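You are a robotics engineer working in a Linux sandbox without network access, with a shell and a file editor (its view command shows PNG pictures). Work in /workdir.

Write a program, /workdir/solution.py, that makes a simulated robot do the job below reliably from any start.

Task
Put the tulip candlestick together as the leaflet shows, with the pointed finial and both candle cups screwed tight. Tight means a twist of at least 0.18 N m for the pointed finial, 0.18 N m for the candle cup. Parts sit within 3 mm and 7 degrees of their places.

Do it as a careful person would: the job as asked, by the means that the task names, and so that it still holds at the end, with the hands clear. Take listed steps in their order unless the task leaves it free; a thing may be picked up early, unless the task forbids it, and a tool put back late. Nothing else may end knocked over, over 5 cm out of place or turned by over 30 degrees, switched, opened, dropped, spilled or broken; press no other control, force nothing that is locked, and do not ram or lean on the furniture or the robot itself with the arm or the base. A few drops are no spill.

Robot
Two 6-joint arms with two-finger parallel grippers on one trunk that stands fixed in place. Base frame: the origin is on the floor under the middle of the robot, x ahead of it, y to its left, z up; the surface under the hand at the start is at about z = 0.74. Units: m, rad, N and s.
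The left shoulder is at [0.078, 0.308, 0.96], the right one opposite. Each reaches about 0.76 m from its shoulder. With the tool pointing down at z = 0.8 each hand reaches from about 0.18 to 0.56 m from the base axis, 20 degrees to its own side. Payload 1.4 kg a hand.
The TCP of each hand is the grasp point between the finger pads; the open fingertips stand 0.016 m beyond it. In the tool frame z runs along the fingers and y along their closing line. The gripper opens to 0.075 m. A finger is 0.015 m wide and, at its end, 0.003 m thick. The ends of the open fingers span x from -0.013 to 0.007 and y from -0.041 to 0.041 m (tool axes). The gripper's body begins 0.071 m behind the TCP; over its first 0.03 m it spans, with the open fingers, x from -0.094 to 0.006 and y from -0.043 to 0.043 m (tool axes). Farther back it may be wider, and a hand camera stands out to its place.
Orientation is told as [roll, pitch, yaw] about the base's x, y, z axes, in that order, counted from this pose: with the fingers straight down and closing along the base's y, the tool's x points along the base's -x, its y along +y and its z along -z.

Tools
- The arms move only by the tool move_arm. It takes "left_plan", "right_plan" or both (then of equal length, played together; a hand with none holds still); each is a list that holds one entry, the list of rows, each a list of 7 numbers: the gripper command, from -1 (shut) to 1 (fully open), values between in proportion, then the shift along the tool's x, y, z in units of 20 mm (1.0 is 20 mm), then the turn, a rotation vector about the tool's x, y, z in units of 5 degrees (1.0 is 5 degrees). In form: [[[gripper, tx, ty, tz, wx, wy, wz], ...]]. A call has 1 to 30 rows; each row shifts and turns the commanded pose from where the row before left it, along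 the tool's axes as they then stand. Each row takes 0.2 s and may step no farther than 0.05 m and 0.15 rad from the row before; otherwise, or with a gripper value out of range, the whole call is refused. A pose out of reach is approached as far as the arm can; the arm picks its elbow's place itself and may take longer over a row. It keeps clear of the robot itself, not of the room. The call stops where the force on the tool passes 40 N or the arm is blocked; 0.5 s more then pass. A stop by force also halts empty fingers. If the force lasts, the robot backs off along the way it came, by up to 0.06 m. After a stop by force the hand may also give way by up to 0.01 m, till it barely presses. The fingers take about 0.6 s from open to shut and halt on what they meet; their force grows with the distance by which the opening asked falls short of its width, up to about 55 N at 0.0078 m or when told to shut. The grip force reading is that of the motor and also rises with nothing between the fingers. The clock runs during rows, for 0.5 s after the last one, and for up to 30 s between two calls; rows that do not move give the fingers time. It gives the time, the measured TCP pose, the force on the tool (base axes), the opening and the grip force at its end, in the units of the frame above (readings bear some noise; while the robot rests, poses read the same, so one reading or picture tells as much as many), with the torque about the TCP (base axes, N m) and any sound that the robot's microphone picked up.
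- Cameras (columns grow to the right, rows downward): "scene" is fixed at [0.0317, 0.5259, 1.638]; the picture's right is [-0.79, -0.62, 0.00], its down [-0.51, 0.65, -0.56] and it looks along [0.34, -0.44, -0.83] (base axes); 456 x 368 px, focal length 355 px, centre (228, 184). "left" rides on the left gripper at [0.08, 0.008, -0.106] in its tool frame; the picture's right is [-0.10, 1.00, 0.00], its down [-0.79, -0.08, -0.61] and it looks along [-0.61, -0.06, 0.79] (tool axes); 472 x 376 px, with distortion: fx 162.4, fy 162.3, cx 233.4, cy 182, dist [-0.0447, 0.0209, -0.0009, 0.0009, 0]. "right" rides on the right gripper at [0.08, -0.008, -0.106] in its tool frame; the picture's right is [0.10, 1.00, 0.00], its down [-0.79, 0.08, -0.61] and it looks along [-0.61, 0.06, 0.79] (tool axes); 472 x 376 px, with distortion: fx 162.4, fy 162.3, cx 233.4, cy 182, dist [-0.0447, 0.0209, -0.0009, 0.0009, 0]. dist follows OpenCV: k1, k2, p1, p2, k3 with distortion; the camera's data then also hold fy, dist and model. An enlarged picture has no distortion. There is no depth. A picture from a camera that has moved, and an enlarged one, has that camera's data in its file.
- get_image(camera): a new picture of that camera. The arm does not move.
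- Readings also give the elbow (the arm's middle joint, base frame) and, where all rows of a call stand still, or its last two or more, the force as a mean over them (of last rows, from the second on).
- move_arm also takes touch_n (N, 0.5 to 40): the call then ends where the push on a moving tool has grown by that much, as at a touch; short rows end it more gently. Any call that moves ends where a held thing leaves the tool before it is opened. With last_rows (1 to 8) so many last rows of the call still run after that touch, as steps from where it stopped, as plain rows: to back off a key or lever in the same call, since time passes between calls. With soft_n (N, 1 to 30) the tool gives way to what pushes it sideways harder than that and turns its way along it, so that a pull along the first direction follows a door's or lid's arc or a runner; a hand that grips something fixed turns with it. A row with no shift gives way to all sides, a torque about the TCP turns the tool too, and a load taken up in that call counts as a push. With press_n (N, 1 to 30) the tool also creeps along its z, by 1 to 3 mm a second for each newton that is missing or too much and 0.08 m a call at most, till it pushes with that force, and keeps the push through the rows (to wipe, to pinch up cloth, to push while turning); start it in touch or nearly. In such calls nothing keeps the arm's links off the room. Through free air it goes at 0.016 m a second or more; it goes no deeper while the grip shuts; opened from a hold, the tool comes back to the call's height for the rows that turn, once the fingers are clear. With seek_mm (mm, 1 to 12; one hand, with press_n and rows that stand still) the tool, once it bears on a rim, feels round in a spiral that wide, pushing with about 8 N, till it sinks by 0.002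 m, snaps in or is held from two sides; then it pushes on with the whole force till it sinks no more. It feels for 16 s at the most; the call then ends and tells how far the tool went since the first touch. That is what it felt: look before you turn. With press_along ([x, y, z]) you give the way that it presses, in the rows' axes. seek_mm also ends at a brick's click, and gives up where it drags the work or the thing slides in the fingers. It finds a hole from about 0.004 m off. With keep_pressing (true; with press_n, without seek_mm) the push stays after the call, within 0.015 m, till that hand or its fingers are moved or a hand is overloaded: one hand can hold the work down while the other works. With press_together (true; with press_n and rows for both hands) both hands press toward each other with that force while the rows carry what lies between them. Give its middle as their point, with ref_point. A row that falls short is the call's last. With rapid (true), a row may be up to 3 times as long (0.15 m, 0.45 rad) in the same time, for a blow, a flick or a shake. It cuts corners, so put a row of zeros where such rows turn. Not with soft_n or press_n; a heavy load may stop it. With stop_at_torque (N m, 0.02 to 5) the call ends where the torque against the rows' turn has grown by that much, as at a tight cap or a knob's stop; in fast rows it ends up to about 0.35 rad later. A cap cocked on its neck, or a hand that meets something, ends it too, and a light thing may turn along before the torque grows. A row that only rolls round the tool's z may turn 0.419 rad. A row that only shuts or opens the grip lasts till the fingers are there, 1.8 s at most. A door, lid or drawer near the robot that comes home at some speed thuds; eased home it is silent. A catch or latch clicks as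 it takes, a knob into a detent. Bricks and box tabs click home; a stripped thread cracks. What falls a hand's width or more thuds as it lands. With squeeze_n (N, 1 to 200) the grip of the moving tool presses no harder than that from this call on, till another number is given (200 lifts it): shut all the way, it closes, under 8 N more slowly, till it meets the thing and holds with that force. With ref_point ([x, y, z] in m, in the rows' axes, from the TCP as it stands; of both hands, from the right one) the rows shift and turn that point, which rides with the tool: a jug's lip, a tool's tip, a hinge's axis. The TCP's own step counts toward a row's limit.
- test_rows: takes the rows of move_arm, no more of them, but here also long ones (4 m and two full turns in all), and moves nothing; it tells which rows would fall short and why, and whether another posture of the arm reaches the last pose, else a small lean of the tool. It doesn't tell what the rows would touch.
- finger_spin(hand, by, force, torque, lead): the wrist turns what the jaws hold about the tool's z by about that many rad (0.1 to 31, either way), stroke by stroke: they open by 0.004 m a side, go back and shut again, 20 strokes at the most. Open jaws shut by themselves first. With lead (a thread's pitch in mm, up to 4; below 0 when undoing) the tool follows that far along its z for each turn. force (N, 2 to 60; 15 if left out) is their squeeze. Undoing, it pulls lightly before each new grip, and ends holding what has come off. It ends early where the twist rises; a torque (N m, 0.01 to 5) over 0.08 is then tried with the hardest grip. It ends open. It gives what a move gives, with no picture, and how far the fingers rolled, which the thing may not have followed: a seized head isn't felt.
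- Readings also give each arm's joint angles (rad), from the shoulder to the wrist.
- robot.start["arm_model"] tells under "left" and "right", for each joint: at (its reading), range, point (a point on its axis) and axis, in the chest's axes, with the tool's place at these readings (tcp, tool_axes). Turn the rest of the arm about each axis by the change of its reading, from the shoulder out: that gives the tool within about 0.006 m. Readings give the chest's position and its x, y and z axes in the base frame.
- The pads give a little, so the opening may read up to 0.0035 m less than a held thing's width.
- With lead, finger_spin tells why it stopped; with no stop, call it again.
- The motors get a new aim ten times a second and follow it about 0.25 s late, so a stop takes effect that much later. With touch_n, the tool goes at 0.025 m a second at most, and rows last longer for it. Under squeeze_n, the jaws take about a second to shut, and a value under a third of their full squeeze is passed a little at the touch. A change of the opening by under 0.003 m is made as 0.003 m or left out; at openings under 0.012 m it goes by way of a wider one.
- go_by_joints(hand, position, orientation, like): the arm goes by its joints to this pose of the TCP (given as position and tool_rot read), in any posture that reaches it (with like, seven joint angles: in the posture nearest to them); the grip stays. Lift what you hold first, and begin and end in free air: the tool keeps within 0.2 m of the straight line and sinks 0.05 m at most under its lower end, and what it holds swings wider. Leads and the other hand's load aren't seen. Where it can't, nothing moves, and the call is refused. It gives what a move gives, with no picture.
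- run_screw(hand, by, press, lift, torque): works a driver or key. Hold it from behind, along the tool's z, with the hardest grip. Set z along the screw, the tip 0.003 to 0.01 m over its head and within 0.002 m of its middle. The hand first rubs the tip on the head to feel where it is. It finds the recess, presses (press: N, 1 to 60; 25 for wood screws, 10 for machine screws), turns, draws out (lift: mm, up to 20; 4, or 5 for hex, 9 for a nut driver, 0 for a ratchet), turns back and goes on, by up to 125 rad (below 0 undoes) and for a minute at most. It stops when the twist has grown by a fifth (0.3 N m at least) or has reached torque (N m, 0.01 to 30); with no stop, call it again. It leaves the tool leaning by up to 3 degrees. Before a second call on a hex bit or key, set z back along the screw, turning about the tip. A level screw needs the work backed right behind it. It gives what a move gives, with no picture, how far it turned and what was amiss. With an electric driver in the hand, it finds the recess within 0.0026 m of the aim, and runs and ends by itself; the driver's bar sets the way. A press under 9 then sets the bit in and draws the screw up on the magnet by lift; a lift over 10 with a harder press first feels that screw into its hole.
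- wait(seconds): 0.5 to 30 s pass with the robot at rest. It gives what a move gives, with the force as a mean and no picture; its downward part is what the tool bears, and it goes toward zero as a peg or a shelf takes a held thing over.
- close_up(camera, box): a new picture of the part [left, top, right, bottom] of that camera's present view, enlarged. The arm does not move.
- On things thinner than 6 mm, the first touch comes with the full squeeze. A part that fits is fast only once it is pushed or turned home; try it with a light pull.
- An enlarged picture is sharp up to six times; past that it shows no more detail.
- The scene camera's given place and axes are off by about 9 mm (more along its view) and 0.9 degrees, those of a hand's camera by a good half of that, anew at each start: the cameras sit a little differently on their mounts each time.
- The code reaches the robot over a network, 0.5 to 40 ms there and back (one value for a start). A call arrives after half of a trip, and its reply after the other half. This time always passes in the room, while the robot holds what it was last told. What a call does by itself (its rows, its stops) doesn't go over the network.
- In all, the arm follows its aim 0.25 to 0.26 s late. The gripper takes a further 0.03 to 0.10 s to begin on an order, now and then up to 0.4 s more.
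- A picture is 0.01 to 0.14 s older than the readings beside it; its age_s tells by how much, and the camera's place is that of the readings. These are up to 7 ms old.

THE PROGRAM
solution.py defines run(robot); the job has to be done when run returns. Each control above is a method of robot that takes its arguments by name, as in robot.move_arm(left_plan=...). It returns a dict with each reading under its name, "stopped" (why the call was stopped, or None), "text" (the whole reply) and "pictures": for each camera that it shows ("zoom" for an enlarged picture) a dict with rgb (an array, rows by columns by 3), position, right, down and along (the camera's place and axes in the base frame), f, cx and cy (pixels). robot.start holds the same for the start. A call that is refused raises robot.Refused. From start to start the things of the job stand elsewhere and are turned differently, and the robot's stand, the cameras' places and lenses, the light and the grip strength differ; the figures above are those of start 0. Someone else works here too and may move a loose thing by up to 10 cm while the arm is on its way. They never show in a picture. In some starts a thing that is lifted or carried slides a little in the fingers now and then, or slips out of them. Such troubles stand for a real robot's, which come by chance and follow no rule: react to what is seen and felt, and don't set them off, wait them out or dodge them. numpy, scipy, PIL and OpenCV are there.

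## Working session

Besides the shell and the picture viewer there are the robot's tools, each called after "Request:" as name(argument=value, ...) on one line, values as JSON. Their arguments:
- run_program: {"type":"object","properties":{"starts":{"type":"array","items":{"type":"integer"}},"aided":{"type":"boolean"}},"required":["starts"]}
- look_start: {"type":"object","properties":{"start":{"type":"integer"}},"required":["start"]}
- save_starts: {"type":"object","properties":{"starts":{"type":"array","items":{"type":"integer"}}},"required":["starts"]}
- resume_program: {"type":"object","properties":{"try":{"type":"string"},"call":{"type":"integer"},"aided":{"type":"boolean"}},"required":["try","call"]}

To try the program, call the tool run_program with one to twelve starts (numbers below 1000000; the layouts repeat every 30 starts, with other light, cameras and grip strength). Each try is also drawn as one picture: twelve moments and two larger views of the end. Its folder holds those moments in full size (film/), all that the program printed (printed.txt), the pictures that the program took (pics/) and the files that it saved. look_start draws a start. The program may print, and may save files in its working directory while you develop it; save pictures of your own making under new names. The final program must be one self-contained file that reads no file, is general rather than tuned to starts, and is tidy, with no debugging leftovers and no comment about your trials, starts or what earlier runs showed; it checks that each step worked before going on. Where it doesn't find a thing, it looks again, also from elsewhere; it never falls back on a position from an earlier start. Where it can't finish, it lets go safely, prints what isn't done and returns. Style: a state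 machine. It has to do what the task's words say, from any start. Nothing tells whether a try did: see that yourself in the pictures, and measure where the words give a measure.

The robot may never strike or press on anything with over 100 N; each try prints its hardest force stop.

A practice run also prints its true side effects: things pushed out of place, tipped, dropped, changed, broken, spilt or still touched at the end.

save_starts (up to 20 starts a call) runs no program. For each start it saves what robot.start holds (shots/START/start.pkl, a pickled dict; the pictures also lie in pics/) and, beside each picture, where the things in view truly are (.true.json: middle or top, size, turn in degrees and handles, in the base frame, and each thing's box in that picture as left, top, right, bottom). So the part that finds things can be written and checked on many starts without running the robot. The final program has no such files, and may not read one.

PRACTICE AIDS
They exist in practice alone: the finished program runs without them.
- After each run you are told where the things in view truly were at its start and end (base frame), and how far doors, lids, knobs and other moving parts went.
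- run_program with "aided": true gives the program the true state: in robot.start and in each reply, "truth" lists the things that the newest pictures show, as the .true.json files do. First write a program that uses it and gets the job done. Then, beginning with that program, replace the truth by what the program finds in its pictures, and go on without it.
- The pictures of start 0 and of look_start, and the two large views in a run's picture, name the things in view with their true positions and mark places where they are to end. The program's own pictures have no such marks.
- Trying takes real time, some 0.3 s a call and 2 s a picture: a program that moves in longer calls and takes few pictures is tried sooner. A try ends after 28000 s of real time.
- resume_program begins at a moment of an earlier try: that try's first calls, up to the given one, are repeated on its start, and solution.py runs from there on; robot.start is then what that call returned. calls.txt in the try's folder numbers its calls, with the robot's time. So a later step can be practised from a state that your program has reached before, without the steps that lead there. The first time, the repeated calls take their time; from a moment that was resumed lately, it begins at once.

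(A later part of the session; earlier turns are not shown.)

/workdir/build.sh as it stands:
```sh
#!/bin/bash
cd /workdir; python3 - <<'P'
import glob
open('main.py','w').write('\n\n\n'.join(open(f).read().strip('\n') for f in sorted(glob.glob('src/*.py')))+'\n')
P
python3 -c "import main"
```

```bash
cd /workdir; ls; wc -l src/*.py main.py; awk 'length>120' src/*.py | head; cat runs/042_start81/log.txt | tail -120
```

```text
__pycache__
build.sh
calib.py
conf.json
dev.py
drops.py
drops2.py
dv.py
exp.py
fcal.py
footcal.py
fr.py
fresh.py
gcal.py
grid.py
hooks.py
kin.py
lg.sh
lib.py
main.py
models.py
mont.py
mv.py
pic.py
pics
resume.txt
runs
shots
sol_dev.py
solution.py
src
start0
t1.py
t2.py
t3.py
t4.py
t5.py
t6.py
t7.py
t8.py
t9.py
tmp
truth.py
vis.py
   306 src/a_head.py
   146 src/b_parts.py
   224 src/c_vision.py
   353 src/d_arm.py
   162 src/e_find.py
   436 src/f_shop.py
   324 src/g_job.py
  1958 main.py
  3909 total
[1352 1452s] == fetch candle real 970
[1352 1452s]   price left candle  1.0 pitch 41
[1352 1452s]   price right candle  inf False
[1352 1452s]   price left candle endwise 4.0 pitch 12
[1352 1452s]   price right candle endwise inf False
[1352 1452s]   price left candle  1.0 pitch 41
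[1357 1467s]   exam candle [427.9 370.2 754.5] tilt 90 sup 0.72 score 0.74 n 222 err[-10.1   6.4  -0.5] tilt90
[1357 1467s]   exam candle [431.9 278.5 795. ] tilt 138 sup 0.38 score 0.37 n 212 err[ -8.5 -32.   16.4] tilt90
[1357 1467s]   price left candle  1.0 pitch 41
[1362 1476s]    creep True -1.0 2.1 -1.0 | -0.7 1.4 0.2 | -1.1 1.0 0.5 | 0.1 -0.1 0.6
[1364 1476s]   exam candle [427.6 372.1 754.5] tilt 90 sup 0.63 score 0.59 n 220 err[-10.3   8.2  -0.6] tilt90
[1367 1480s]    creep True 0.0 1.4 -0.8 | -0.8 0.7 -0.6 | 0.2 -0.7 0.0
[1369 1480s]   exam candle [428.  372.6 754.7] tilt 90 sup 0.65 score 0.62 n 219 err[-9.9  8.8 -0.5] tilt90
[1369 1480s]    settle l [-0.7 -1.3 -0.1] 0.2
[1370 1482s] took candle gap 17.0 miss [ 1.1  0.5 -0.9] pitch 41 load [ 1.5 -0.   9.9] lean 49
[1371 1483s] == place candle real 1048
[1371 1483s] SETBACK the candle has to be taken anew [('candle', [434, 333, 783], 90), ('candle', [355, 97, 907], 0)]
Setback: the candle has to be taken anew
[1371 1483s] == put_down candle real 1048
[1373 1483s]   inhand sup 0.73 [19.  -0.7 11. ] 23deg
[1383 1498s]    creep False 1.2 0.6 -1.6 | -2.3 -1.3 -1.2 | -2.7 -1.3 -0.5 | -2.3 -1.7 3.0 | -2.1 -1.1 2.5 | -1.8 -1.1 2.6 | -1.4 -0.8 2.8 | -1.2 -1.2 2.7
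[1385 1500s] == recover candle real 1097
[1392 1512s] == find_foot candle real 1121
[1397 1515s] sight left err[-0.8  8.1 -0.6] q [ 36. -12. 111.  47.  91.   0.]
[1397 1515s] == measure_foot candle real 1130
[1402 1518s] sight left err[-0.5  5.8  0.2] q [ 48. -15. 120.  46.  92.   1.]
[1407 1522s] sight left err[-1.5  6.4  1.6] q [ 55.  12.  94.  58. 102.  41.]
[1412 1527s] sight left err[-0.3  5.9 -1.2] q [ 14. -17. 134.  38.  55. -55.]
[1417 1531s] sight left err[-0.6  5.3  1.9] q [ 44.  22.  71.  79.  86. -42.]
[1424 1540s] sight right err[-0.6  6.4 -0.2] q [50. 10. 98. 55. 91.  3.]
[1429 1544s] sight right err[-1.8  4.8 -0. ] q [ 43.  16.  89.  63.  80. -37.]
[1436 1548s] sight right None q [ 24. -18. 135.  35.  61. -39.]
[1441 1553s] sight right err[ 0.4  5.  -0.2] q [ 54.  25.  75.  71. 101.  46.]
[1441 1553s] cal left [-0.9 -0.   0.7  2.2 -0.4  1.1] [6.9 3.5 0.2]
[1441 1553s] cal right [ 0.7  0.6 -0.3 -2.6 -1.1 -1.2] [-6.9 -3.5  1.8]
[1441 1553s] misfit [1.5 0.6 0.5 1.1 1.3 0.8 0.7 0.6 0.8 0.8 0.9 0.7 1.5 0.7 1.  1.  0.7 0.4 1.  1.  1.2 0.7 1.1 0.9] [array([572.7,  55.9, 740. ]), array([344.1,  18.3, 740. ]), array([344.4,  18.6, 740. ])]
[1441 1553s] foot [344.4  18.6 740. ] err[-0.6  5.6  0.3] yaw-0.2
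[1441 1553s] == review candle real 1231
[1443 1558s] watch left [-141.3  247.5  117.7] q [ 25. -38. 143.  29.  65. -25.]
[1445 1562s] watch right [-130.8 -256.4  117.5] q [ 31. -31. 140.  28.  68. -20.]
[1449 1562s]   review 18 sup 0.48 n 3832 [345.6  19.  740.7] yaw 85.2
[1449 1562s]   review 1 sup 0.48 n 119 [352.7 103.5 876.3] yaw 85.2
[1449 1562s] == next_step candle real 1254
[1449 1562s] == fetch candle real 1254
[1454 1570s]   exam candle [430.8 336.6 745.7] tilt 0 sup 0.14 score 0.06 n 238 err[-40.2  32.5  22.7] tilt90
[1454 1570s]   exam candle [460.5 347.8 753.3] tilt 95 sup 0.42 score 0.27 n 197 err[-18.4  12.9  -4.3] tilt90
[1454 1570s] SETBACK the candle is not where it was [('candle', [471, 304, 755], 90), ('candle', [355, 97, 907], 0)]
Setback: the candle is not where it was
[1454 1570s] == recover candle real 1273
[1461 1582s] == review candle real 1298
[1463 1586s] watch right [-131.2 -258.2  117.7] q [ 30. -31. 140.  28.  68. -20.]
[1465 1590s] watch left [-142.2  247.4  118.1] q [ 25. -38. 142.  29.  65. -25.]
[1469 1590s]   review 18 sup 0.48 n 3782 [344.8  18.2 739. ] yaw 83.7
[1469 1590s]   review 1 sup 0.49 n 122 [354.7 102.9 874.1] yaw 83.7
[1475 1590s]   meas [-0.1 -0.9 -1.5] lean4.7 sup 0.17/0.44 dp [ 1.  -1.2 -0.2] w [-2.2 -2.3 -1.9] true[ 20.4 168.4   0. ] tilt0 foot[345.  13.]y-96.0
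[1475 1590s] == next_step candle real 1329
[1475 1590s] == search candle real 1329
[1481 1601s]   exam candle [ 511.5 -127.5  754.9] tilt 89 sup 0.22 score 0.12 n 215 err[ 188.5 -223.9 -151.7]
[1482 1601s]   exam candle [ 264.  -386.4  751. ] tilt 86 sup 0.44 score 0.35 n 212 err[ -92.3 -451.5 -154. ]
[1483 1601s]   exam candle [ 248.1 -248.   755.1] tilt 88 sup 0.28 score 0.17 n 211 err[-105.9 -376.9 -150.7]
[1484 1601s]   exam candle [265.9 153.3 749.9] tilt 89 sup 0.26 score 0.17 n 237 err[ -87.1   24.4 -156.6]
[1484 1601s] loose [('shade', 541, -305), ('shade', 538, -194)]
[1488 1605s]   exam candle [460.3 343.2 755.2] tilt 93 sup 0.40 score 0.29 n 212 err[-19.2   8.4  -1.2] tilt90
[1489 1605s]   exam candle [460.2 343.2 755.3] tilt 92 sup 0.37 score 0.27 n 212 err[-19.4   8.4  -0.9] tilt90
[1490 1605s]   exam candle [473.2 341.8 753.6] tilt 88 sup 0.67 score 0.70 n 215 err[-7.8  7.5 -0.2] tilt90
[1491 1605s]   exam candle [473.4 341.9 753.3] tilt 88 sup 0.67 score 0.69 n 214 err[-7.6  7.5 -0.6] tilt90
[1491 1605s] loose [('shade', 541, -305), ('shade', 538, -194), ('candle', 473, 342)]
[1491 1605s] == fetch candle real 1365
[1491 1605s]   price left candle  1.0 pitch 28
[1491 1605s]   price right candle  inf False
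[1491 1605s]   price left candle endwise 4.0 pitch 12
[1491 1605s]   price right candle endwise inf False
[1491 1605s]   price left candle  1.0 pitch 28
[1495 1616s]   exam candle [475.  340.8 753.1] tilt 88 sup 0.74 score 0.75 n 209 err[-5.3  6.2 -0.6] tilt90
[1495 1616s]   exam candle [475.  340.8 753.6] tilt 89 sup 0.74 score 0.75 n 197 err[-5.3  6.1 -0.6] tilt90
[1495 1616s]   price left candle  1.0 pitch 28
[1500 1625s]    creep True 0.4 1.8 -0.9 | 0.7 -0.3 1.4 | 0.0 0.2 -0.8 | -2.1 0.1 -1.7
[1502 1625s]   exam candle [474.4 342.  753.2] tilt 88 sup 0.51 score 0.48 n 196 err[-5.7  7.3 -0.9] tilt90
[1510 1634s]    creep False -1.3 1.7 0.1 | -0.3 -0.0 0.3 | -0.1 -0.8 1.8 | 0.1 -0.3 1.5 | 0.6 -0.1 1.8 | 0.5 0.1 1.6 | 0.5 0.1 1.5 | 0.6 0.2 1.6
[1512 1634s]   exam candle [474.4 343.  753.2] tilt 89 sup 0.56 score 0.53 n 193 err[-5.6  8.3 -1.2] tilt90
[1516 1639s]    settle l [1.2 0.5 1.5] 0.4
[1517 1640s] took candle gap 17.0 miss [ 1.7  0.7 -0.7] pitch 28 load [-2.5 -0.   7.8] lean 60
[1518 1642s] == place candle real 1429
[1518 1642s] SETBACK the candle has to be taken anew [('candle', [468, 305, 775], 89), ('candle', [355, 97, 907], 0)]
Setback: the candle has to be taken anew
[1518 1642s] == put_down candle real 1429
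[1533 1663s]    creep False -0.2 1.6 -0.9 | -0.5 1.4 0.1 | 2.0 0.0 1.0 | 0.8 0.8 1.7 | -0.0 0.8 -0.0 | -0.0 0.6 1.8 | -0.1 1.6 1.8 | 0.1 1.3 1.6 | 0.3 1.5 1.6 | 0.4 1.4 1.4
[1535 1665s] == recover candle real 1478
[1540 1673s] == review candle real 1493
[1542 1677s] watch right [ -60.8 -283.5  115.8] q [ 17. -16. 129.  39.  50. -46.]
[1544 1681s] watch left [-141.4  248.4  118.5] q [ 26. -38. 143.  29.  65. -25.]
[1548 1681s]   review 18 sup 0.48 n 3479 [344.9  17.9 739. ] yaw 83.7
[1548 1681s]   review 1 sup 0.49 n 119 [354.9 102.6 874.2] yaw 83.7
[1548 1681s] == next_step candle real 1509
[1548 1681s] == fetch candle real 1509
[1552 1688s]   exam candle [416.6 327.9 744.5] tilt 1 sup 0.65 score 0.58 n 222 err[-6.4 10.5 -1.5]
[1552 1688s]   exam candle [416.9 328.  743.9] tilt 1 sup 0.66 score 0.59 n 223 err[-6.  10.6 -2.1]
[1557 1696s]    creep True -0.7 -0.0 -0.8 | -3.7 -0.1 -1.5 | -4.6 0.1 -2.7 | -0.2 0.7 -1.2
[1559 1696s]   exam candle [416.8 327.1 744.7] tilt 1 sup 0.68 score 0.61 n 223 err[-6.2  9.7 -1.3]
[1562 1700s]    creep True -1.5 1.2 0.7 | -1.8 0.8 -1.3 | -0.1 0.2 -0.1
[1564 1700s]   exam candle [416.7 325.6 744.7] tilt 1 sup 0.70 score 0.63 n 222 err[-6.3  8.2 -1.3]
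[1564 1700s]    settle l [-0.1  1.7 -0.2] 0.2
[1565 1703s] took candle gap 17.0 miss [-0.8  1.5  0.5] pitch 12 load [1.1 0.  6.9] lean 12
[1566 1704s] == place candle real 1553
[1568 1707s] watch right [-176.4 -259.8  127.6] q [  4. -49. 134.  59.  54. -37.]
[1574 1714s]   meas [ 3.  -4.4 45.1] lean0.6 sup 0.64/0.46 dp [-0.  -0.5 -0.1] w [0.1 0.7 6. ] true[ 3.4 -4.6 45. ] tilt0 foot[345.  13.]y-96.0
[1575 1716s]    creep True -1.9 1.6 -10.9
[1579 1716s]   meas [-2.2  3.9 25.9] lean2.6 sup 0.58/0.44 dp [0.4 0.2 0.1] w [0.1 0.3 7.1] true[-1.6  2.4 26. ] tilt3 foot[345.  13.]y-96.0
[1582 1720s]    creep True -0.8 0.2 -7.2
[1586 1720s]   meas [-1.7  0.2 27.3] lean1.2 sup 0.63/0.45 dp [ 0.2 -0.1  0.1] w [1.  1.  6.9] true[-1.6 -0.6 27. ] tilt2 foot[345.  13.]y-96.0
[1589 1724s]    creep True -0.2 -0.8 0.3 | -0.2 -0.1 1.9 | -0.9 0.2 0.4
[1593 1729s]    creep True -0.5 -0.2 2.0 | -0.2 0.0 2.7 | -0.6 -0.3 1.6 | 0.5 0.3 0.4
[1598 1731s]   inhand sup 0.33 [-22.1   0.7  26.6] 33deg
[1598 1731s]   meas [ 0.2 -0.2  0.2] lean0.4 sup 0.49/0.46 dp [-0.3  0.5  0.2] w [ 2.5 -0.1  7.2] true[ 0.4 -0.6  0. ] tilt1 foot[345.  13.]y-96.0
[1600 1734s] == check candle real 1630
[1604 1734s]   meas [ 0.3 -0.2  0.4] lean0.3 sup 0.60/0.46 dp [ 0.6  0.1 -0.5] w [1.3 1.5 6. ] true[ 1.4 -0.6  0. ] tilt0 foot[345.  13.]y-96.0
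[1604 1734s] == step_done candle real 1633
[1604 1734s] == finish shade real 1633
Not done: shade, shade.
[1608 1743s] END real 1646
```

```bash
cd /workdir; cat src/g_job.py
```

```text
# ---------------------------------------------------------------- the job

class Job(Workshop):
    """The state machine: each state is a method that returns the next one."""
    PATIENCE, PATIENCE_IN_ALL = 12, 40   # setbacks in one step, and in the whole job
    # Places to search from: the arm's turn towards the middle, its reach and the hand's pitch.
    LOOKOUTS = (10, 0.26, 8), (45, 0.25, 8), (0, 0.38, 18), (35, 0.42, 25), (70, 0.26, 0), (-20, 0.2, -8)

    def __init__(self, robot):
        super().__init__(robot)
        self.sightings, self.spot, self.slides, self.foot_placed = [], BENCH, 0, False
        self.up = self.all_setbacks = 0

    def run(self):
        state = self.prepare
        while state and self.setbacks < self.PATIENCE and self.all_setbacks < self.PATIENCE_IN_ALL:
            state = self.attempt(state)
        self.finish()

    def attempt(self, action):
        try:
            return action()
        except (Setback, self.robot.Refused, ValueError, cv2.error) as trouble:
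            self.note(trouble)
            return self.recover

    def note(self, trouble):
        print(f'Setback: {trouble}')
        self.setbacks += 1
        self.all_setbacks += 1

    def finish(self):
        """Leaves the hands empty and clear, and says what is not done."""
        arm = self.worker
        if arm.load and arm.load.kind is not FOOT:
            self.attempt(self.put_down)
        if arm.opening == 0:
            self.attempt(lambda: arm.let_go(0.05))
        for each in (arm, self.watcher):
            self.attempt(lambda: self.park(each))
        left = ', '.join(step.kind.name for step in self.steps)
        print(f'Not done: {left}.' if left else 'The candlestick is complete.')

    # -------- getting ready

    def prepare(self):
        for arm in self.arms:
            if not any(self.overlook(arm, 0, 0.25, pitch) and arm.tune_camera() for pitch in (20, 5, 35)):
                raise Setback(f'the {arm.side} camera does not show the fingers')
        return self.find_foot

    def find_foot(self):
        yaw = 0 if self.foot is None else heading(self.foot[:3, 0])
        for (reach, pitch), arm in itertools.product(((0.3, 30), (0.22, 20), (0.36, 35)), self.arms):
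            sight = self.overlook(arm, arm.bearing(np.array([0.5, 0, 0])), reach, pitch) and self.sight_foot(arm)
            if sight:
                self.foot, self.worker = upright([*sight[1][:2, 3], TABLE], yaw), arm
                return self.measure_foot
            self.park(arm)
        raise Setback('the foot is not to be seen')

    def measure_foot(self):
        """Both cameras see the foot from several sides, which also calibrates the arms."""
        place, point, fresh = len(self.sightings), self.foot[:3, 3] + 0.05 * UP, []
        for arm in (self.worker, self.watcher):
            self.park(self.other(arm))
            for swing, slope in ((0, 45), (35, 55), (25, 30), (-30, 30), (-40, 58)):
                sight = self.peer(arm, point, swing, slope) and self.sight_foot(arm, point)
                if sight:
                    fresh.append(Sighting(arm, arm.q, inv(sight[0].T) @ sight[1], place, sight[0]))
        while True:
            if min(sum(seen.arm is arm for seen in fresh) for arm in self.arms) < (1 if self.sightings else 3):
                raise Setback('too few views agree on the foot')
            errors, places, misfit = calibrate(self.arms, self.sightings + fresh)
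            if misfit[place:].max() < 3.5:
                break
            del fresh[misfit[place:].argmax()]
        for arm in self.arms:
            arm.error = errors[arm]
        yaw = heading(self.foot[:3, 0]) if self.crossed else key_yaw(fresh)
        self.sightings += [seen._replace(view=None) for seen in fresh]
        self.foot, self.worker = upright(places[place], yaw), self.watcher
        return self.review if self.foot_placed else self.find_parts

    def find_parts(self):
        self.loose, self.bare, self.rims = [], self.bare[:0], self.rims[:0]
        for arm, (reach, pitch) in itertools.product(self.arms, ((0.28, 10), (0.36, 14), (0.22, 5))):
            kinds = [kind for kind in PARTS if kind.side == arm.side and self.missing(kind)]
            if kinds:
                self.park(self.other(arm))
                if self.overlook(arm, 0, reach, pitch):
                    self.survey(arm, kinds)
        return self.move_foot

    def move_foot(self):
        """Eases the heavy foot and slides it to where both hands reach all of the candlestick from above."""
        foot = Thing(FOOT, self.foot)
        swing = wrap(np.pi / 2 - heading(self.foot[:3, 0]), np.pi)
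        if self.slides == 3 or np.hypot(*(foot.middle - self.spot)[:2]) < 30 * MM and abs(swing) < 42 * DEG:
            self.foot_placed = True
            return self.next_step
        arm = self.worker = self.by_distance(self.foot)[self.slides == 2]
        self.slides += 1
        self.park(self.watcher)
        self.overlook(arm, arm.bearing(BENCH), 0.31, 14)
        spot = self.spot = work_spot(arm.look(), self.foot)
        swing = np.clip(swing, -24 * DEG, 24 * DEG)

        def carried(T):
            return upright(spot, swing) @ pose(-foot.T[:3, 3]) @ T

        def cost(arm, T):
            return 0 if arm.reaches(carried(T), lifted(carried(T), 0.06), lifted(T, 0.06)) else np.inf

        grasp = self.take(arm, foot, cost, (arm.bearing(spot) - swing - arm.bearing(foot.middle)) / 2)
        start, eased = arm.T, lifted(carried(grasp), 0.045)
        arm.glide(lifted(grasp, 0.045))
        arm.glide(eased, 10 * MM)
        arm.glide(pose((eased - arm.T)[:3, 3] * [0.7, 0.7, 0]) @ eased, 10 * MM)
        arm.glide(carried(grasp), 8 * MM)
        self.foot = upright([*(arm.T @ inv(start) @ foot.T)[:2, 3], TABLE], heading(self.foot[:3, 0]) + swing)
        arm.let_go(0.07)
        return self.measure_foot

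    # -------- one step of the leaflet

    def next_step(self):
        if not self.steps:
            return self.review
        return self.search if self.missing(self.step.kind) else self.fetch

    def fetch(self):
        kind = self.step.kind
        thing = min((thing for thing in self.loose if thing.kind is kind), key=lambda thing: thing.middle[0])
        if kind.reversible and thing.T[2, 2] - 0.2 * thing.T[0, 2] < 0:
            thing.T = thing.T @ pose(2 * kind.middle, turn([np.pi, 0, 0]))

        def cost(arm, T):
            """Nothing if the part can go straight to its seat, more if it has to be stood up first."""
            held = Thing(kind, inv(T) @ thing.T, endwise=thing.endwise)
            if self.spin_for(arm, held.T) is not None:
                return 0.4 * (self.spin_for(arm, held.T, headroom=40) is None)
            rest = self.rest_for(arm, held)
            return np.inf if rest is None else 1 + rest[1] / 90 + 2 * (rest[1] > kind.rights)

        prices, ends = {}, thing.has_free_ends
        ways = [ends] if self.bad_grasps and self.setbacks % 2 else sorted({False, ends})
        for thing.endwise, arm in itertools.product(ways, self.by_distance(thing.T)):
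            prices[thing.endwise, arm] = self.grasp_for(arm, thing, cost)[0]
            if not all(prices.values()):
                break
        thing.endwise, arm = min(prices, key=prices.get)
        self.worker = arm
        self.steps.sort(key=lambda step: -arm.distance((self.foot @ step.seat)[:3, 3]) * (step.kind is kind))
        if apart(self.watcher.T, thing.T)[0] < 0.3:
            self.park(self.watcher)
        self.take(arm, thing, cost)
        self.loose.remove(thing)
        self.lift_clear(arm)
        return self.place

    def place(self):
        arm, step, kind = self.worker, self.step, self.step.kind
        spin = self.spin_for(arm, arm.load.T)
        if spin is None:
            self.note(f'the {kind.name} has to be taken anew')
            return self.put_down

        def hand(height):
            return self.hand_over(height, spin, arm.load.T)

        def enter():
            for height in [kind.clear + 6] * (kind.clear > kind.entry + 5) + [kind.entry + 7]:
                arm.creep(hand(height))
                aside, _, lean = self.measure_load()
                if aside > 4.5 or lean > 5 * DEG:
                    return False
            arm.creep(hand(kind.entry + 1))
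            if not arm.creep(hand(kind.entry - 4)):
                arm.follow([arm.goal], arm.SHAKE, 8)
            arm.glide(hand(kind.thread - 3), 5 * MM, shake=arm.SHAKE / 2, fade=2)
            return self.measure_load()[1] < kind.thread + 2

        busy = [apply(hand(height), arm.bulk(WIDE_OPEN)) for height in (0, kind.clear / 2, kind.clear + 20)]
        self.watch(self.watcher, (self.foot @ step.over(kind.entry))[:3, 3], busy)
        arm.travel(hand(kind.clear + 24), self.scenery(arm))
        self.measure_load()
        for _ in range(4):
            if enter():
                arm.let_go(0.03)
                return self.check
            arm.glide(lifted(arm.true(arm.goal), 15 * MM))
            arm.glide(hand(kind.clear + 24))
        raise Setback(f'the {kind.name} does not go down')

    def check(self):
        kind = self.step.kind
        T = self.located(self.foot @ self.step.over(kind.thread), (1.5, 3, 2))
        if not self.seated(T):
            raise Setback(f'the {kind.name} is not in its seat')
        if not kind.round:
            self.foot = upright(self.foot[:3, 3], heading(T[:3, 0]))
        self.up = self.offset(T)[1]
        return self.screw if kind.thread else self.step_done

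    def screw(self):
        """Turns the part down stroke by stroke till it resists, then feels whether it bears the twist asked."""
        step, kind = self.step, self.step.kind
        arm = self.worker = self.by_distance(self.foot @ step.seat)[0]
        spanner = Spanner(self, self.up)
        half = spanner.half_stroke()
        self.watch(self.watcher, (self.foot @ step.over(10))[:3, 3], spanner.swept(half))
        arm.opening = spanner.opening
        arm.travel(spanner.hand(half, 30), self.scenery(arm))
        arm.creep(spanner.hand(half))
        for stroke in range(int(1.4 * kind.thread * np.pi / half) + 4):
            if stroke % 3 == 0:
                spanner.up = self.height_over_seat(spanner.up)
            idle = stroke >= 3 and spanner.up > kind.thread - 0.6
            if idle and stroke % 3 == 0:  # the thread has not caught: a turn back sets the part square on it
                spanner.stroke(-half, half, 0.22, 0, 0.3)
            if spanner.stroke(half, -half, 0.22 if spanner.up > 1.2 else 0.16, -8 * idle, 0.2):
                spanner.up = max(0, spanner.up - THREAD_PITCH * half / np.pi)
                continue
            spanner.up = self.height_over_seat(spanner.up)
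            if spanner.up < 1.5 and spanner.tighten():
                arm.glide(spanner.hand(0, 30))
                return self.step_done
        raise Setback(f'the {kind.name} does not come tight')

    def step_done(self):
        self.built.append(self.steps.pop(0))
        self.setbacks, self.bad_grasps, self.duds = 0, [], Shape()
        return self.next_step

    # -------- after a setback

    def recover(self):
        """Goes on with a part that is still in the hand; else clears both hands away."""
        arm = self.worker
        if self.setbacks % 2 == 0:  # either hand may be in the other's way
            self.park(self.watcher)
        if arm.load and arm.load.kind is not FOOT:
            arm.close_on(arm.load.kind)
            if arm.gap > 5 * MM:
                self.lift_clear(arm)
                return self.place if self.setbacks % 2 else self.put_down
        arm.let_go(0.05)
        for each in (arm, self.watcher):
            self.park(each)
            each.fingers_to(WIDE_OPEN)
        if self.foot is None:
            return self.prepare
        return self.review if self.foot_placed and self.setbacks % 5 else self.find_foot

    def put_down(self):
        """Stands the part in the hand on a bare spot, or else where it came from, to take it anew."""
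        arm, kind = self.worker, self.worker.load.kind
        seen = self.find_in_hand(arm, arm.look(kind.box(arm.T @ arm.load.T, 15 * MM)))
        if seen.support > 0.35:
            arm.load.T = inv(arm.T) @ seen.T
        T, tilt = self.rest_for(arm, arm.load) or (self.origin @ inv(arm.load.T), tilt_of(self.origin) / DEG)
        if apart(self.watcher.T, T)[0] < 0.3:
            self.park(self.watcher)
        arm.travel(lifted(T, 0.03), self.scenery(arm))
        arm.creep(lifted(T, -3 * MM))
        part = Thing(kind, T @ arm.load.T)
        if tilt <= kind.rights:
            spot = np.array([*part.middle[:2], part.solids().corners()[:, 2].min()])
            part.T = kind.resting(leaning(part.T[:3, 2]).T @ part.T[:3, :3], spot)
        self.loose.append(part)
        arm.let_go(0.05, 12 * MM)
        return self.recover

    def review(self):
        """Looks at the candlestick from two sides: is all of it there, and does the next part already sit on it?"""
        for arm in (self.watcher, self.worker):
            self.watch(arm, self.foot[:3, 3] + 0.12 * UP, nearest=0.31)
        points = apply(self.foot, list(itertools.product((-0.12, 0.12), (-0.07, 0.07), (0, 0.23))))
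        views = [self.worker.look(points), self.watcher.look(points).loosen(2.5, 2.5, 0.4, 0.4)]
        starts = [self.foot @ upright([0, 0, 0], yaw * DEG) for yaw in (range(-84, 90, 6) if self.crossed else [0])]
        stick = best_fit(self.stick(), starts, (4, 1.5, 0.3, 3 if self.crossed else FIXED), views[0], 12 * MM,
                         level=True)
        if fit([stick], views).support < 0.3:
            self.note('the candlestick is not where it was')
            return self.find_foot
        self.foot = upright(stick.T[:3, 3], heading(stick.T[:3, 0]))
        for step in {step.x: step for step in self.built}.values():
            part = Body(step.kind.shape, stick.T @ step.seat, 1, 1, 1)
            if not step.kind.thread and fit([part], views, self.stick(step).placed(stick.T), FINE).support < 0.25:
                self.note(f'a {step.kind.name} has left its seat')
                self.built.remove(step)
                self.steps = sorted(self.steps + [step], key=STEPS.index)
        if not self.steps:
            return None
        for step in [step for step in self.steps if step.kind is self.step.kind and self.missing(step.kind)]:
            self.steps.sort(key=lambda other: other is not step)
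            T = self.find_over_seat()
            if T is not None and self.seated(T):
                return self.check
            if T is not None:
                self.loose.append(Thing(step.kind, T))
                break
        return self.next_step

    def search(self):
        """Looks all over the table for the step's part, which may have been moved or have fallen over."""
        kind = self.step.kind
        arms = sorted(self.arms, key=lambda arm: arm.side != kind.side)
        for propped, (inward, reach, pitch), arm in itertools.product((False, True), self.LOOKOUTS, arms):
            self.park(self.other(arm))
            yaw = (inward + 7 * (self.setbacks % 3 - 1)) * DEG * -np.sign(arm.shoulder[1])
            if self.overlook(arm, yaw, reach, pitch):
                self.survey(arm, sorted(PARTS, key=lambda other: other is not kind), fallen=True, propped=propped)
                if not self.missing(kind):
                    break
        self.duds = Shape() if self.missing(kind) else self.duds
        if not any(thing.kind is kind for thing in self.loose):
            raise Setback(f'the {kind.name} is not to be seen')
        return self.fetch


def run(robot):
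    Job(robot).run()
```

```bash
cd /workdir; ./build.sh; sed -n 1,460p main.py
```

```text
"""Puts the tulip candlestick together.

One hand carries a part while the other watches from the side. Parts are found and aligned by fitting
the edges of their shapes to the hand cameras' pictures. `Job` is the state machine.
"""
import itertools
import re
from dataclasses import dataclass
from typing import NamedTuple

import cv2
import numpy as np
from scipy.optimize import least_squares
from scipy.spatial import ConvexHull, cKDTree

MM = 0.001
DEG = np.pi / 180
UP = np.array([0.0, 0.0, 1.0])
TABLE = 0.74
TRAY = TABLE + 6 * MM   # height of the trays' floors
RIM = 8 * MM            # height of their rims over the floors
CLOTH = np.array([108.0, 130.0, 115.0])   # colour of the tablecloth in a balanced picture
WIDE_OPEN = 75 * MM
FIXED = 1e-3            # the uncertainty of something that a fit may not change


class Setback(Exception):
    """A step did not go as planned."""


# ---------------------------------------------------------------- geometry

def unit(v):
    v = np.asarray(v, float)
    return v / np.maximum(np.linalg.norm(v, axis=-1, keepdims=True), 1e-12)


def turn(vector):
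    return cv2.Rodrigues(np.array(vector, float))[0]


def turn_of(axes):
    skew = (axes - axes.T)[[2, 0, 1], [1, 2, 0]] / 2
    return skew if np.trace(axes) > 2.999 else cv2.Rodrigues(np.array(axes))[0].ravel()


def pose(position=(0, 0, 0), axes=np.eye(3)):
    T = np.eye(4)
    T[:3, :3], T[:3, 3] = axes, position
    return T


def upright(position, yaw=0.0):
    return pose(position, turn(yaw * UP))


def squared(axes):
    u, _, v = np.linalg.svd(np.array(axes, float).T)
    return u @ v


def inv(T):
    return pose(-T[:3, :3].T @ T[:3, 3], T[:3, :3].T)


def apply(T, points):
    return np.asarray(points, float) @ T[:3, :3].T + T[:3, 3]


def moved(T, step, centre):
    """T shifted by step[:3] and turned by step[3:] about `centre`, both in base axes."""
    return pose(centre + step[:3], turn(step[3:])) @ pose(-centre) @ T


def blend(A, B, share):
    return pose(A[:3, 3] + share * (B[:3, 3] - A[:3, 3]), turn(share * turn_of(B[:3, :3] @ A[:3, :3].T)) @ A[:3, :3])


def apart(A, B):
    """Distance and angle between two poses."""
    return np.linalg.norm(A[:3, 3] - B[:3, 3]), np.linalg.norm(turn_of(A[:3, :3] @ B[:3, :3].T))


def heading(v):
    return np.arctan2(v[1], v[0])


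def towards(yaw):
    return np.array([np.cos(yaw), np.sin(yaw), 0.0])


def wrap(angle, period=2 * np.pi):
    return (angle + period / 2) % period - period / 2


def tilt_of(T):
    return np.arccos(np.clip(T[2, 2], -1, 1))


def leaning(v):
    """The least turn that takes the upward direction to v."""
    return turn(unit(np.cross(UP, v)) * np.arccos(np.clip(unit(v)[2], -1, 1)))


def lifted(T, height):
    return pose(height * UP) @ T


def backed(T, distance):
    """The hand's pose T drawn back along its fingers."""
    return T @ pose(-distance * UP)


def hand_axes(yaw, pitch=0.0):
    """Tool axes with the fingers pointing down, leaning by `pitch` towards `yaw`."""
    return turn(yaw * UP) @ turn([0, -pitch, 0]) @ np.diag([-1.0, 1.0, -1.0])


def thinned(points, spacing):
    return points[np.sort(np.unique(np.round(points / spacing), axis=0, return_index=True)[1])]


# ---------------------------------------------------------------- shapes
# A solid has corners, a skin of points all over it, and edges.
# An edge row holds: point, tangent, the normals of its two faces, whether it is a crease, its spacing.

class Lathe:
    """A turned solid. The profile (r, z in mm) runs out along the bottom, up the outside and back in."""

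    def __init__(self, profile, lines=(), spacing=1.0):
        self.a = np.array(profile, float) * MM
        self.b = np.roll(self.a, -1, axis=0)
        along = unit(self.b - self.a)
        self.n = np.stack([along[:, 1], -along[:, 0]], 1)
        self.spacing = spacing * MM
        rows = []
        for j, (r, z) in enumerate(self.a):
            if r > 0:
                count = int(max(12, 2 * np.pi * r / self.spacing))
                angle = np.arange(count) * 2 * np.pi / count
                out = np.stack([np.cos(angle), np.sin(angle), 0 * angle], 1)
                crease = self.n[j - 1] @ self.n[j] < 0.8 or j in lines
                faces = [n[0] * out + n[1] * UP for n in (self.n[j - 1], self.n[j])]
                rows.append(np.hstack([r * out + z * UP, np.cross(UP, out), *faces,
                                       np.tile([crease, self.spacing], (count, 1))]))
        self.edges = np.vstack(rows)
        self.corners = self.edges[::4, :3]
        rz = np.linspace(self.a, self.b, 12).reshape(-1, 2)
        meridians = [rz[:, :1] * towards(angle) + rz[:, 1:] * UP for angle in np.arange(48) * np.pi / 24]
        self.skin = thinned(np.vstack(meridians), 6 * MM)

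    def flanks(self, eye):
        """Edge rows along the lines where the curved sides turn away from the eye."""
        far = max(np.hypot(*eye[:2]), 1e-6)
        rows = [np.zeros((0, 14))]
        for a, b, n in zip(self.a, self.b, self.n):
            cosine = (n[0] * a[0] - n[1] * (eye[2] - a[1])) / (n[0] * far) if n[0] > 0.05 else 1
            if abs(cosine) >= 1:
                continue
            count = max(1, round(np.linalg.norm(b - a) / self.spacing))
            rz = a + (np.arange(count)[:, None] + 0.5) / count * (b - a)
            for angle in heading(eye) + np.arccos(cosine) * np.array([-1, 1]):
                out = towards(angle)
                normal = n[0] * out + n[1] * UP
                rest = np.concatenate([n[0] * UP - n[1] * out, normal, normal, [1, self.spacing]])
                rows.append(np.hstack([rz[:, :1] * out + rz[:, 1:] * UP, np.tile(rest, (count, 1))]))
        return np.vstack(rows)

    def hides(self, p, eye):
        d = eye - p
        (nr, nz), c = self.n.T, (self.n * self.a).sum(1)
        k0, k1 = c - nz * p[:, 2:], -nz * d[:, 2:]
        dd, pd, pp = [(u[:, :2] * v[:, :2]).sum(1)[:, None] for u, v in ((d, d), (p, d), (p, p))]
        A, B, C = nr ** 2 * dd - k1 ** 2, nr ** 2 * pd - k0 * k1, nr ** 2 * pp - k0 ** 2
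        disc = np.where(nr == 0, 0, B ** 2 - A * C)
        A = np.where(np.abs(A) < 1e-15, 1e-15, A)
        low, high = np.minimum(self.a, self.b) - 1e-6, np.maximum(self.a, self.b) + 1e-6
        hidden = np.zeros(len(p), bool)
        for sign in (-1, 1):
            t = (-B + sign * np.sqrt(np.abs(disc))) / A
            r, z = np.sqrt(np.abs(pp + 2 * pd * t + dd * t * t)), p[:, 2:] + t * d[:, 2:]
            hidden |= ((disc >= 0) & (t > 0) & (t < 1) & (r > low[:, 0]) & (r < high[:, 0])
                       & (z > low[:, 1]) & (z < high[:, 1])).any(1)
        return hidden


class Block:
    """A convex solid given by its corners (mm). `drawn` adds closed lines on faces as (normal, corners)."""

    def __init__(self, corners, drawn=(), spacing=1.0, creases=True):
        self.corners = np.array(corners, float) * MM
        hull = ConvexHull(self.corners)
        self.planes = np.unique(hull.equations.round(9), axis=0)
        shares = np.array([(i, j, 24 - i - j) for i in range(25) for j in range(25 - i)]) / 24
        self.skin = thinned(np.vstack([self.corners, *shares @ self.corners[hull.simplices]]), (5 + spacing) * MM)
        lines = []
        for i, face in enumerate(hull.simplices):
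            for k, j in enumerate(hull.neighbors[i]):
                n1, n2 = hull.equations[i, :3], hull.equations[j, :3]
                if j > i and n1 @ n2 < 0.9999:
                    lines.append((*self.corners[np.delete(face, k)], n1, n2, creases and n1 @ n2 < 0.9))
        for normal, loop in drawn:
            loop = np.array(loop, float) * MM
            lines += [(a, b, normal, normal, True) for a, b in zip(loop, np.roll(loop, -1, axis=0))]
        rows = []
        for a, b, n1, n2, crease in lines:
            count = max(1, round(np.linalg.norm(b - a) / (spacing * MM)))
            rest = np.concatenate([unit(b - a), n1, n2, [crease, spacing * MM]])
            rows.append(np.hstack([a + (np.arange(count)[:, None] + 0.5) / count * (b - a), np.tile(rest, (count, 1))]))
        self.edges = np.vstack(rows)

    def flanks(self, eye):
        return np.zeros((0, 14))

    def contains(self, p):
        return (p @ self.planes[:, :3].T + self.planes[:, 3]).max(1) < 0

    def hides(self, p, eye):
        height = p @ self.planes[:, :3].T + self.planes[:, 3]
        rate = (eye - p) @ self.planes[:, :3].T
        t = -height / np.where(np.abs(rate) < 1e-12, 1e-12, rate)
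        return np.where(rate < 0, t, 0).max(1).clip(0) < np.where(rate >= 0, t, 1).min(1).clip(None, 1)


class Shape(list):
    """Solids with their poses in one rigid frame."""

    @classmethod
    def of(cls, *solids):
        return cls((solid, np.eye(4)) for solid in solids)

    def __add__(self, other):
        return Shape([*self, *other])

    def placed(self, T):
        return Shape((solid, T @ place) for solid, place in self)

    def at(self, x, y=0, z=0):
        return self.placed(pose(np.array([x, y, z]) * MM))

    def corners(self):
        return np.vstack([apply(place, solid.corners) for solid, place in self])

    def skin(self):
        return np.vstack([apply(place, solid.skin) for solid, place in self])

    def hides(self, points, eye):
        hidden = np.zeros(len(points), bool)
        for solid, place in self:
            back = inv(place)
            hidden[~hidden] = solid.hides(apply(back, points[~hidden]), apply(back, eye))
        return hidden

    def outline(self, eye):
        """The edges that face the eye, as rows of point, tangent, outward normal and spacing."""
        found = []
        for solid, place in self:
            local, fixed = apply(inv(place), eye), solid.edges
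            one, two = [((local - fixed[:, :3]) * fixed[:, i:i + 3]).sum(1) > 0 for i in (6, 9)]
            rows = np.vstack([fixed[(one != two) | (one & (fixed[:, 12] > 0))], solid.flanks(local)])
            axes = place[:3, :3].T
            found.append(np.column_stack([apply(place, rows[:, :3]), rows[:, 3:6] @ axes,
                                          unit(rows[:, 6:9] + rows[:, 9:12]) @ axes, rows[:, 13]]))
        return np.vstack(found)


def oblong(x, y, z):
    return [(i * x / 2, j * y / 2, z) for i, j in ((1, 1), (-1, 1), (-1, -1), (1, -1))]


def turned(*profile, **options):
    return Shape.of(Lathe(profile, **options))


def stud(bottom, top):
    return turned((0, bottom), (2.85, bottom), (2.85, top - 1), (2, top), (0, top), spacing=0.6)


def rod(x0, x1):
    section = [(i * y, 7 + j * z) for i in (-1, 1) for j in (-1, 1) for y, z in ((4.9, 3.2), (2.2, 5.9))]
    return Shape.of(Block([(x, y, z) for x in (x0, x1) for y, z in section], spacing=1.5))


def finger(side):
    tip = [(6.4, 0, 15), (-4.1, 0, 15), (6.4, 2.8, 15), (-4.1, 2.8, 15)]
    waist = [(5.6, -0.6, -6.5), (-22.6, 0, -6.5), (5.6, 6.8, -6.5), (-22.6, 5.4, -6.5)]
    root = [(7.7, 3, -56), (-72.9, 4.7, -56), (7.7, 24.2, -56), (-72.9, 12.3, -56)]
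    return Shape.of(*[Block(np.array(corners) * [1, side, 1], spacing=spacing, creases=False)
                      for corners, spacing in ((tip + waist, 0.5), (waist + root, 1.5))])


FINGERS = finger(1), finger(-1)
PALM = Shape.of(Block(list(itertools.product((-94, 12), (-55, 55), (-66, -200))), spacing=6))
CAMERA = Shape.of(Block(list(itertools.product((55, 105), (-32, 32), (-88, -135))), spacing=10))


def fingers(gap):
    return FINGERS[0].placed(pose([0, gap / 2, 0])) + FINGERS[1].placed(pose([0, -gap / 2, 0]))


def in_fingers(points, gap):
    """Whether any of the points (tool frame) lies inside a finger, or would if the hand were a little off."""
    points = np.vstack([points + [x * MM, 0, -1 * MM] for x in (-2, 2)])
    return any(solid.contains(apply(inv(place), points)).any() for solid, place in fingers(gap))


# ---------------------------------------------------------------- the candlestick (sizes in mm)

@dataclass(eq=False)
class Kind:
    """A kind of part: its shape, how it is taken and how it goes on."""
    name: str
    shape: Shape
    colour: str             # one of a picture's masks
    side: str = 'left'      # the hand on whose side it is laid out
    width: float = 0        # between the fingers
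    grip_z: float = 0       # height on the part at which the pads take it
    grip_depth: float = 8   # how far beyond the TCP that point lies
    squeeze: float = 20     # N
    pitches: tuple = (12, 20, 28, 35, 0, -12)   # of the hand that takes it, the handiest first
    clear: float = 0        # height over its seat from which it is clear of the candlestick
    entry: float = 0        # height over its seat at which the close fit begins
    thread: float = 0       # height over its seat that is left to screw down
    rests: tuple = (90,)    # the tilts in degrees, other than upright, at which it can rest
    rights: float = 0       # the tilt from which it tips upright by itself
    round: bool = True
    reversible: bool = False

    def __post_init__(self):
        corners = self.shape.corners()
        self.height = corners[:, 2].max()
        self.radius = np.hypot(*corners[:, :2].T).max()
        self.middle = self.height / 2 * UP
        self.size = np.linalg.norm(corners - self.middle, axis=1).max()
        self.standoff = self.height - self.grip_z * MM + 45 * MM
        skin = self.shape.skin()
        self.core = self.middle + 0.8 * (skin[::max(1, len(skin) // 50)] - self.middle)

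    def box(self, T, spare=0.0):
        """Points round the part at pose T, with room to spare."""
        corners = self.shape.corners()
        return apply(T, list(itertools.product(*zip(corners.min(0) - spare, corners.max(0) + spare))))

    def resting(self, axes, spot):
        """The pose with these axes in which the part rests on `spot`, its middle over it."""
        lowest = (self.shape.corners() @ axes[2]).min()
        return pose(spot - axes @ self.middle * [1, 1, 0] - lowest * UP, axes)


STEM = turned((0, 1.3), (72, 1.3), (72, 7.3), (62, 12.1), (60.5, 12), (50, 18.2), (40, 21.8), (17.8, 24.3),
              (17.8, 25.3), (17.1, 27), (7.8, 27), (7.8, 94), (0, 94), lines=(4,), spacing=1.5) + stud(106.3, 120.7)
KEY = Shape.of(Block(oblong(12.8, 9, 93.5) + oblong(12.8, 9, 102.7) + oblong(10.1, 6.5, 106.3), spacing=0.5))
HUB = Shape.of(Block(oblong(33, 28, 0) + oblong(33, 28, 14), drawn=[(UP, oblong(14.4, 10.4, 14))]))
BOSS = turned((0, 0), (10.5, 0), (12, 1.5), (12, 12.5), (10.5, 14), (0, 14)) + stud(14, 36)
SPAN = 85
THREAD_PITCH = 1.0
TIGHT = 0.37    # N m as read, which leaves the twist asked when the wrist's friction is taken off

FOOT = Kind('foot', STEM, 'brass', width=15.8, grip_z=72, grip_depth=4, squeeze=200, pitches=(30, 36, 42), rests=())
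BALL = Kind('ball', turned((10.3, 0), (15.9, 0), (20.4, 4.2), (23.3, 9.2), (24.9, 15.2), (25.8, 20.3), (26.4, 21),
                           (25.8, 21.7), (24.9, 26.8), (23.3, 32.8), (20.4, 37.8), (15.9, 42), (10.3, 42), (8.5, 39.5),
                           (8.5, 2.5)),
            'red', width=51, grip_z=21, grip_depth=9, clear=93, entry=79,
            rests=(90, 75, 60, 43), rights=20, reversible=True)
COLLAR = Kind('collar', turned((10.3, 0), (15.5, 0), (16, 1.2), (16, 3.8), (14.6, 6), (15.3, 9), (16, 12), (15.3, 15),
                               (14.6, 18), (16, 19.8), (16, 24), (10.4, 24), (8.5, 21.5), (8.5, 2.5)),
              'brass', width=31, grip_z=15, clear=51, entry=37, rights=30, reversible=True)
ARM = Kind('arm', HUB + rod(16.5, 74) + rod(-16.5, -74) + BOSS.at(SPAN) + BOSS.at(-SPAN),
           'brass', width=28, grip_z=9, grip_depth=9, squeeze=40, clear=27, entry=12.5, rights=42, round=False)
FINIAL = Kind('finial', turned((3.3, 0), (13, 0), (13, 15), (15, 20), (15, 28), (9.9, 35.8), (2, 44), (0, 44), (0, 16),
                               (2.9, 16), (2.9, 1)),
              'brass', width=29, grip_z=24, grip_depth=6, clear=12.7, entry=12.7, thread=6,
              rests=(86, 128), rights=18)
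DISH = Kind('drip dish', turned((3.4, 0), (19.5, 0), (29, 7.3), (29, 16), (26, 16), (25, 7.5), (3.4, 7.5)),
            'red', width=57, grip_z=12, grip_depth=9, clear=22, entry=22, rests=(90, 180), rights=100)
CUP = Kind('candle cup', turned((3.3, 0), (11.5, 0), (11.9, 14), (19, 14.9), (20.5, 16.3), (20.5, 18), (15.5, 18.5),
                                (15.6, 32), (13.9, 40), (10.9, 40), (9.5, 38), (9.5, 19), (0, 19), (0, 16), (2.9, 16),
                                (2.9, 1)),
           'brass', 'right', width=30.2, grip_z=31, grip_depth=9, clear=14, entry=14, thread=4,
           rests=(61, 107, 180), rights=15)
CANDLE = Kind('candle', turned((0, 0), (8.5, 0), (9, 1.3), (9, 58), (4, 64), (0, 64)),
              'white', 'right', width=17, grip_z=40, grip_depth=6, squeeze=12, clear=21, entry=21, rights=5)
SHADE = Kind('shade', turned((17, 0), (20, 0), (19.8, 20.5), (20.7, 21.4), (26.2, 33), (29.5, 41.3), (30, 49),
                             (27.8, 57.7), (25.4, 68), (24.7, 76.7), (26, 85.4), (29.3, 91.7), (27, 92), (22.3, 77),
                             (27, 50), (16.5, 22), (16.5, 1)),
             'red', 'right', width=57, grip_z=47, grip_depth=4, clear=71, entry=21, rests=(79, 91, 180), rights=10)
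PARTS = ARM, SHADE, BALL, DISH, CANDLE, CUP, FINIAL, COLLAR


@dataclass(eq=False)
class Step:
    """A step of the leaflet: a part and its seat in the foot's frame."""
    kind: Kind
    x: float
    z: float

    @property
    def seat(self):
        return self.over(0)

    def solids(self):
        return self.kind.shape.placed(self.seat)

    def over(self, height):
        """The part's pose in the foot's frame, `height` mm over its seat."""
        return pose(np.array([self.x, 0, self.z + height]) * MM)


STEPS = [Step(BALL, 0, 28), Step(COLLAR, 0, 70), Step(ARM, 0, 94), Step(FINIAL, 0, 108)] + [
    Step(kind, x, z) for kind, z in ((DISH, 108), (CUP, 116), (CANDLE, 135), (SHADE, 135)) for x in (SPAN, -SPAN)]


@dataclass(eq=False)
class Thing:
    """A part with its pose: in the base frame, or in the tool frame while it is held."""
    kind: Kind
    T: np.ndarray
    unproven: bool = False  # whether a search has turned it up, and no close look has borne that out yet
    endwise: bool = False   # whether it is taken by its ends, as when it has rolled against something

    def solids(self):
        return self.kind.shape.placed(self.T)

    @property
    def middle(self):
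        return apply(self.T, self.kind.middle)

    @property
    def tilt(self):
        return tilt_of(self.T) / DEG

    @property
    def has_free_ends(self):
        return self.kind in (BALL, COLLAR, FINIAL, CANDLE) and abs(self.tilt - 90) < 12

    def grip(self):
        """The point at which the pads take the part as it rests, and its width there."""
        kind = self.kind
        if self.endwise:
            return kind.middle, kind.height
        if kind is ARM and self.tilt > 45:
            return np.array([0, 6 * np.sign(self.T[2, 1]), 7]) * MM, 14 * MM
        if kind is DISH and self.tilt > 140:
            return 8 * MM * UP, kind.width * MM
        if kind is CUP and self.tilt > 45:
            return (3 * MM * UP, 23 * MM) if self.tilt > 140 else (34 * MM * UP, 30 * MM)
        return kind.grip_z * MM * UP, kind.width * MM

    def opening(self):
        """How far to open for it: less if it has fallen over, as it may then lie close to other things."""
        return min(WIDE_OPEN, self.grip()[1] + (26 if self.tilt < 45 else 15) * MM)


# ---------------------------------------------------------------- vision

class Picture:
    """A picture without distortion, with its colour gradients."""
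    OPPONENT = np.array([[0.33, 0.34, 0.33], [1.0, -1.0, 0.0], [0.5, 0.5, -1.0]], np.float32)

    def __init__(self, data, balance=(1, 1, 1)):
```

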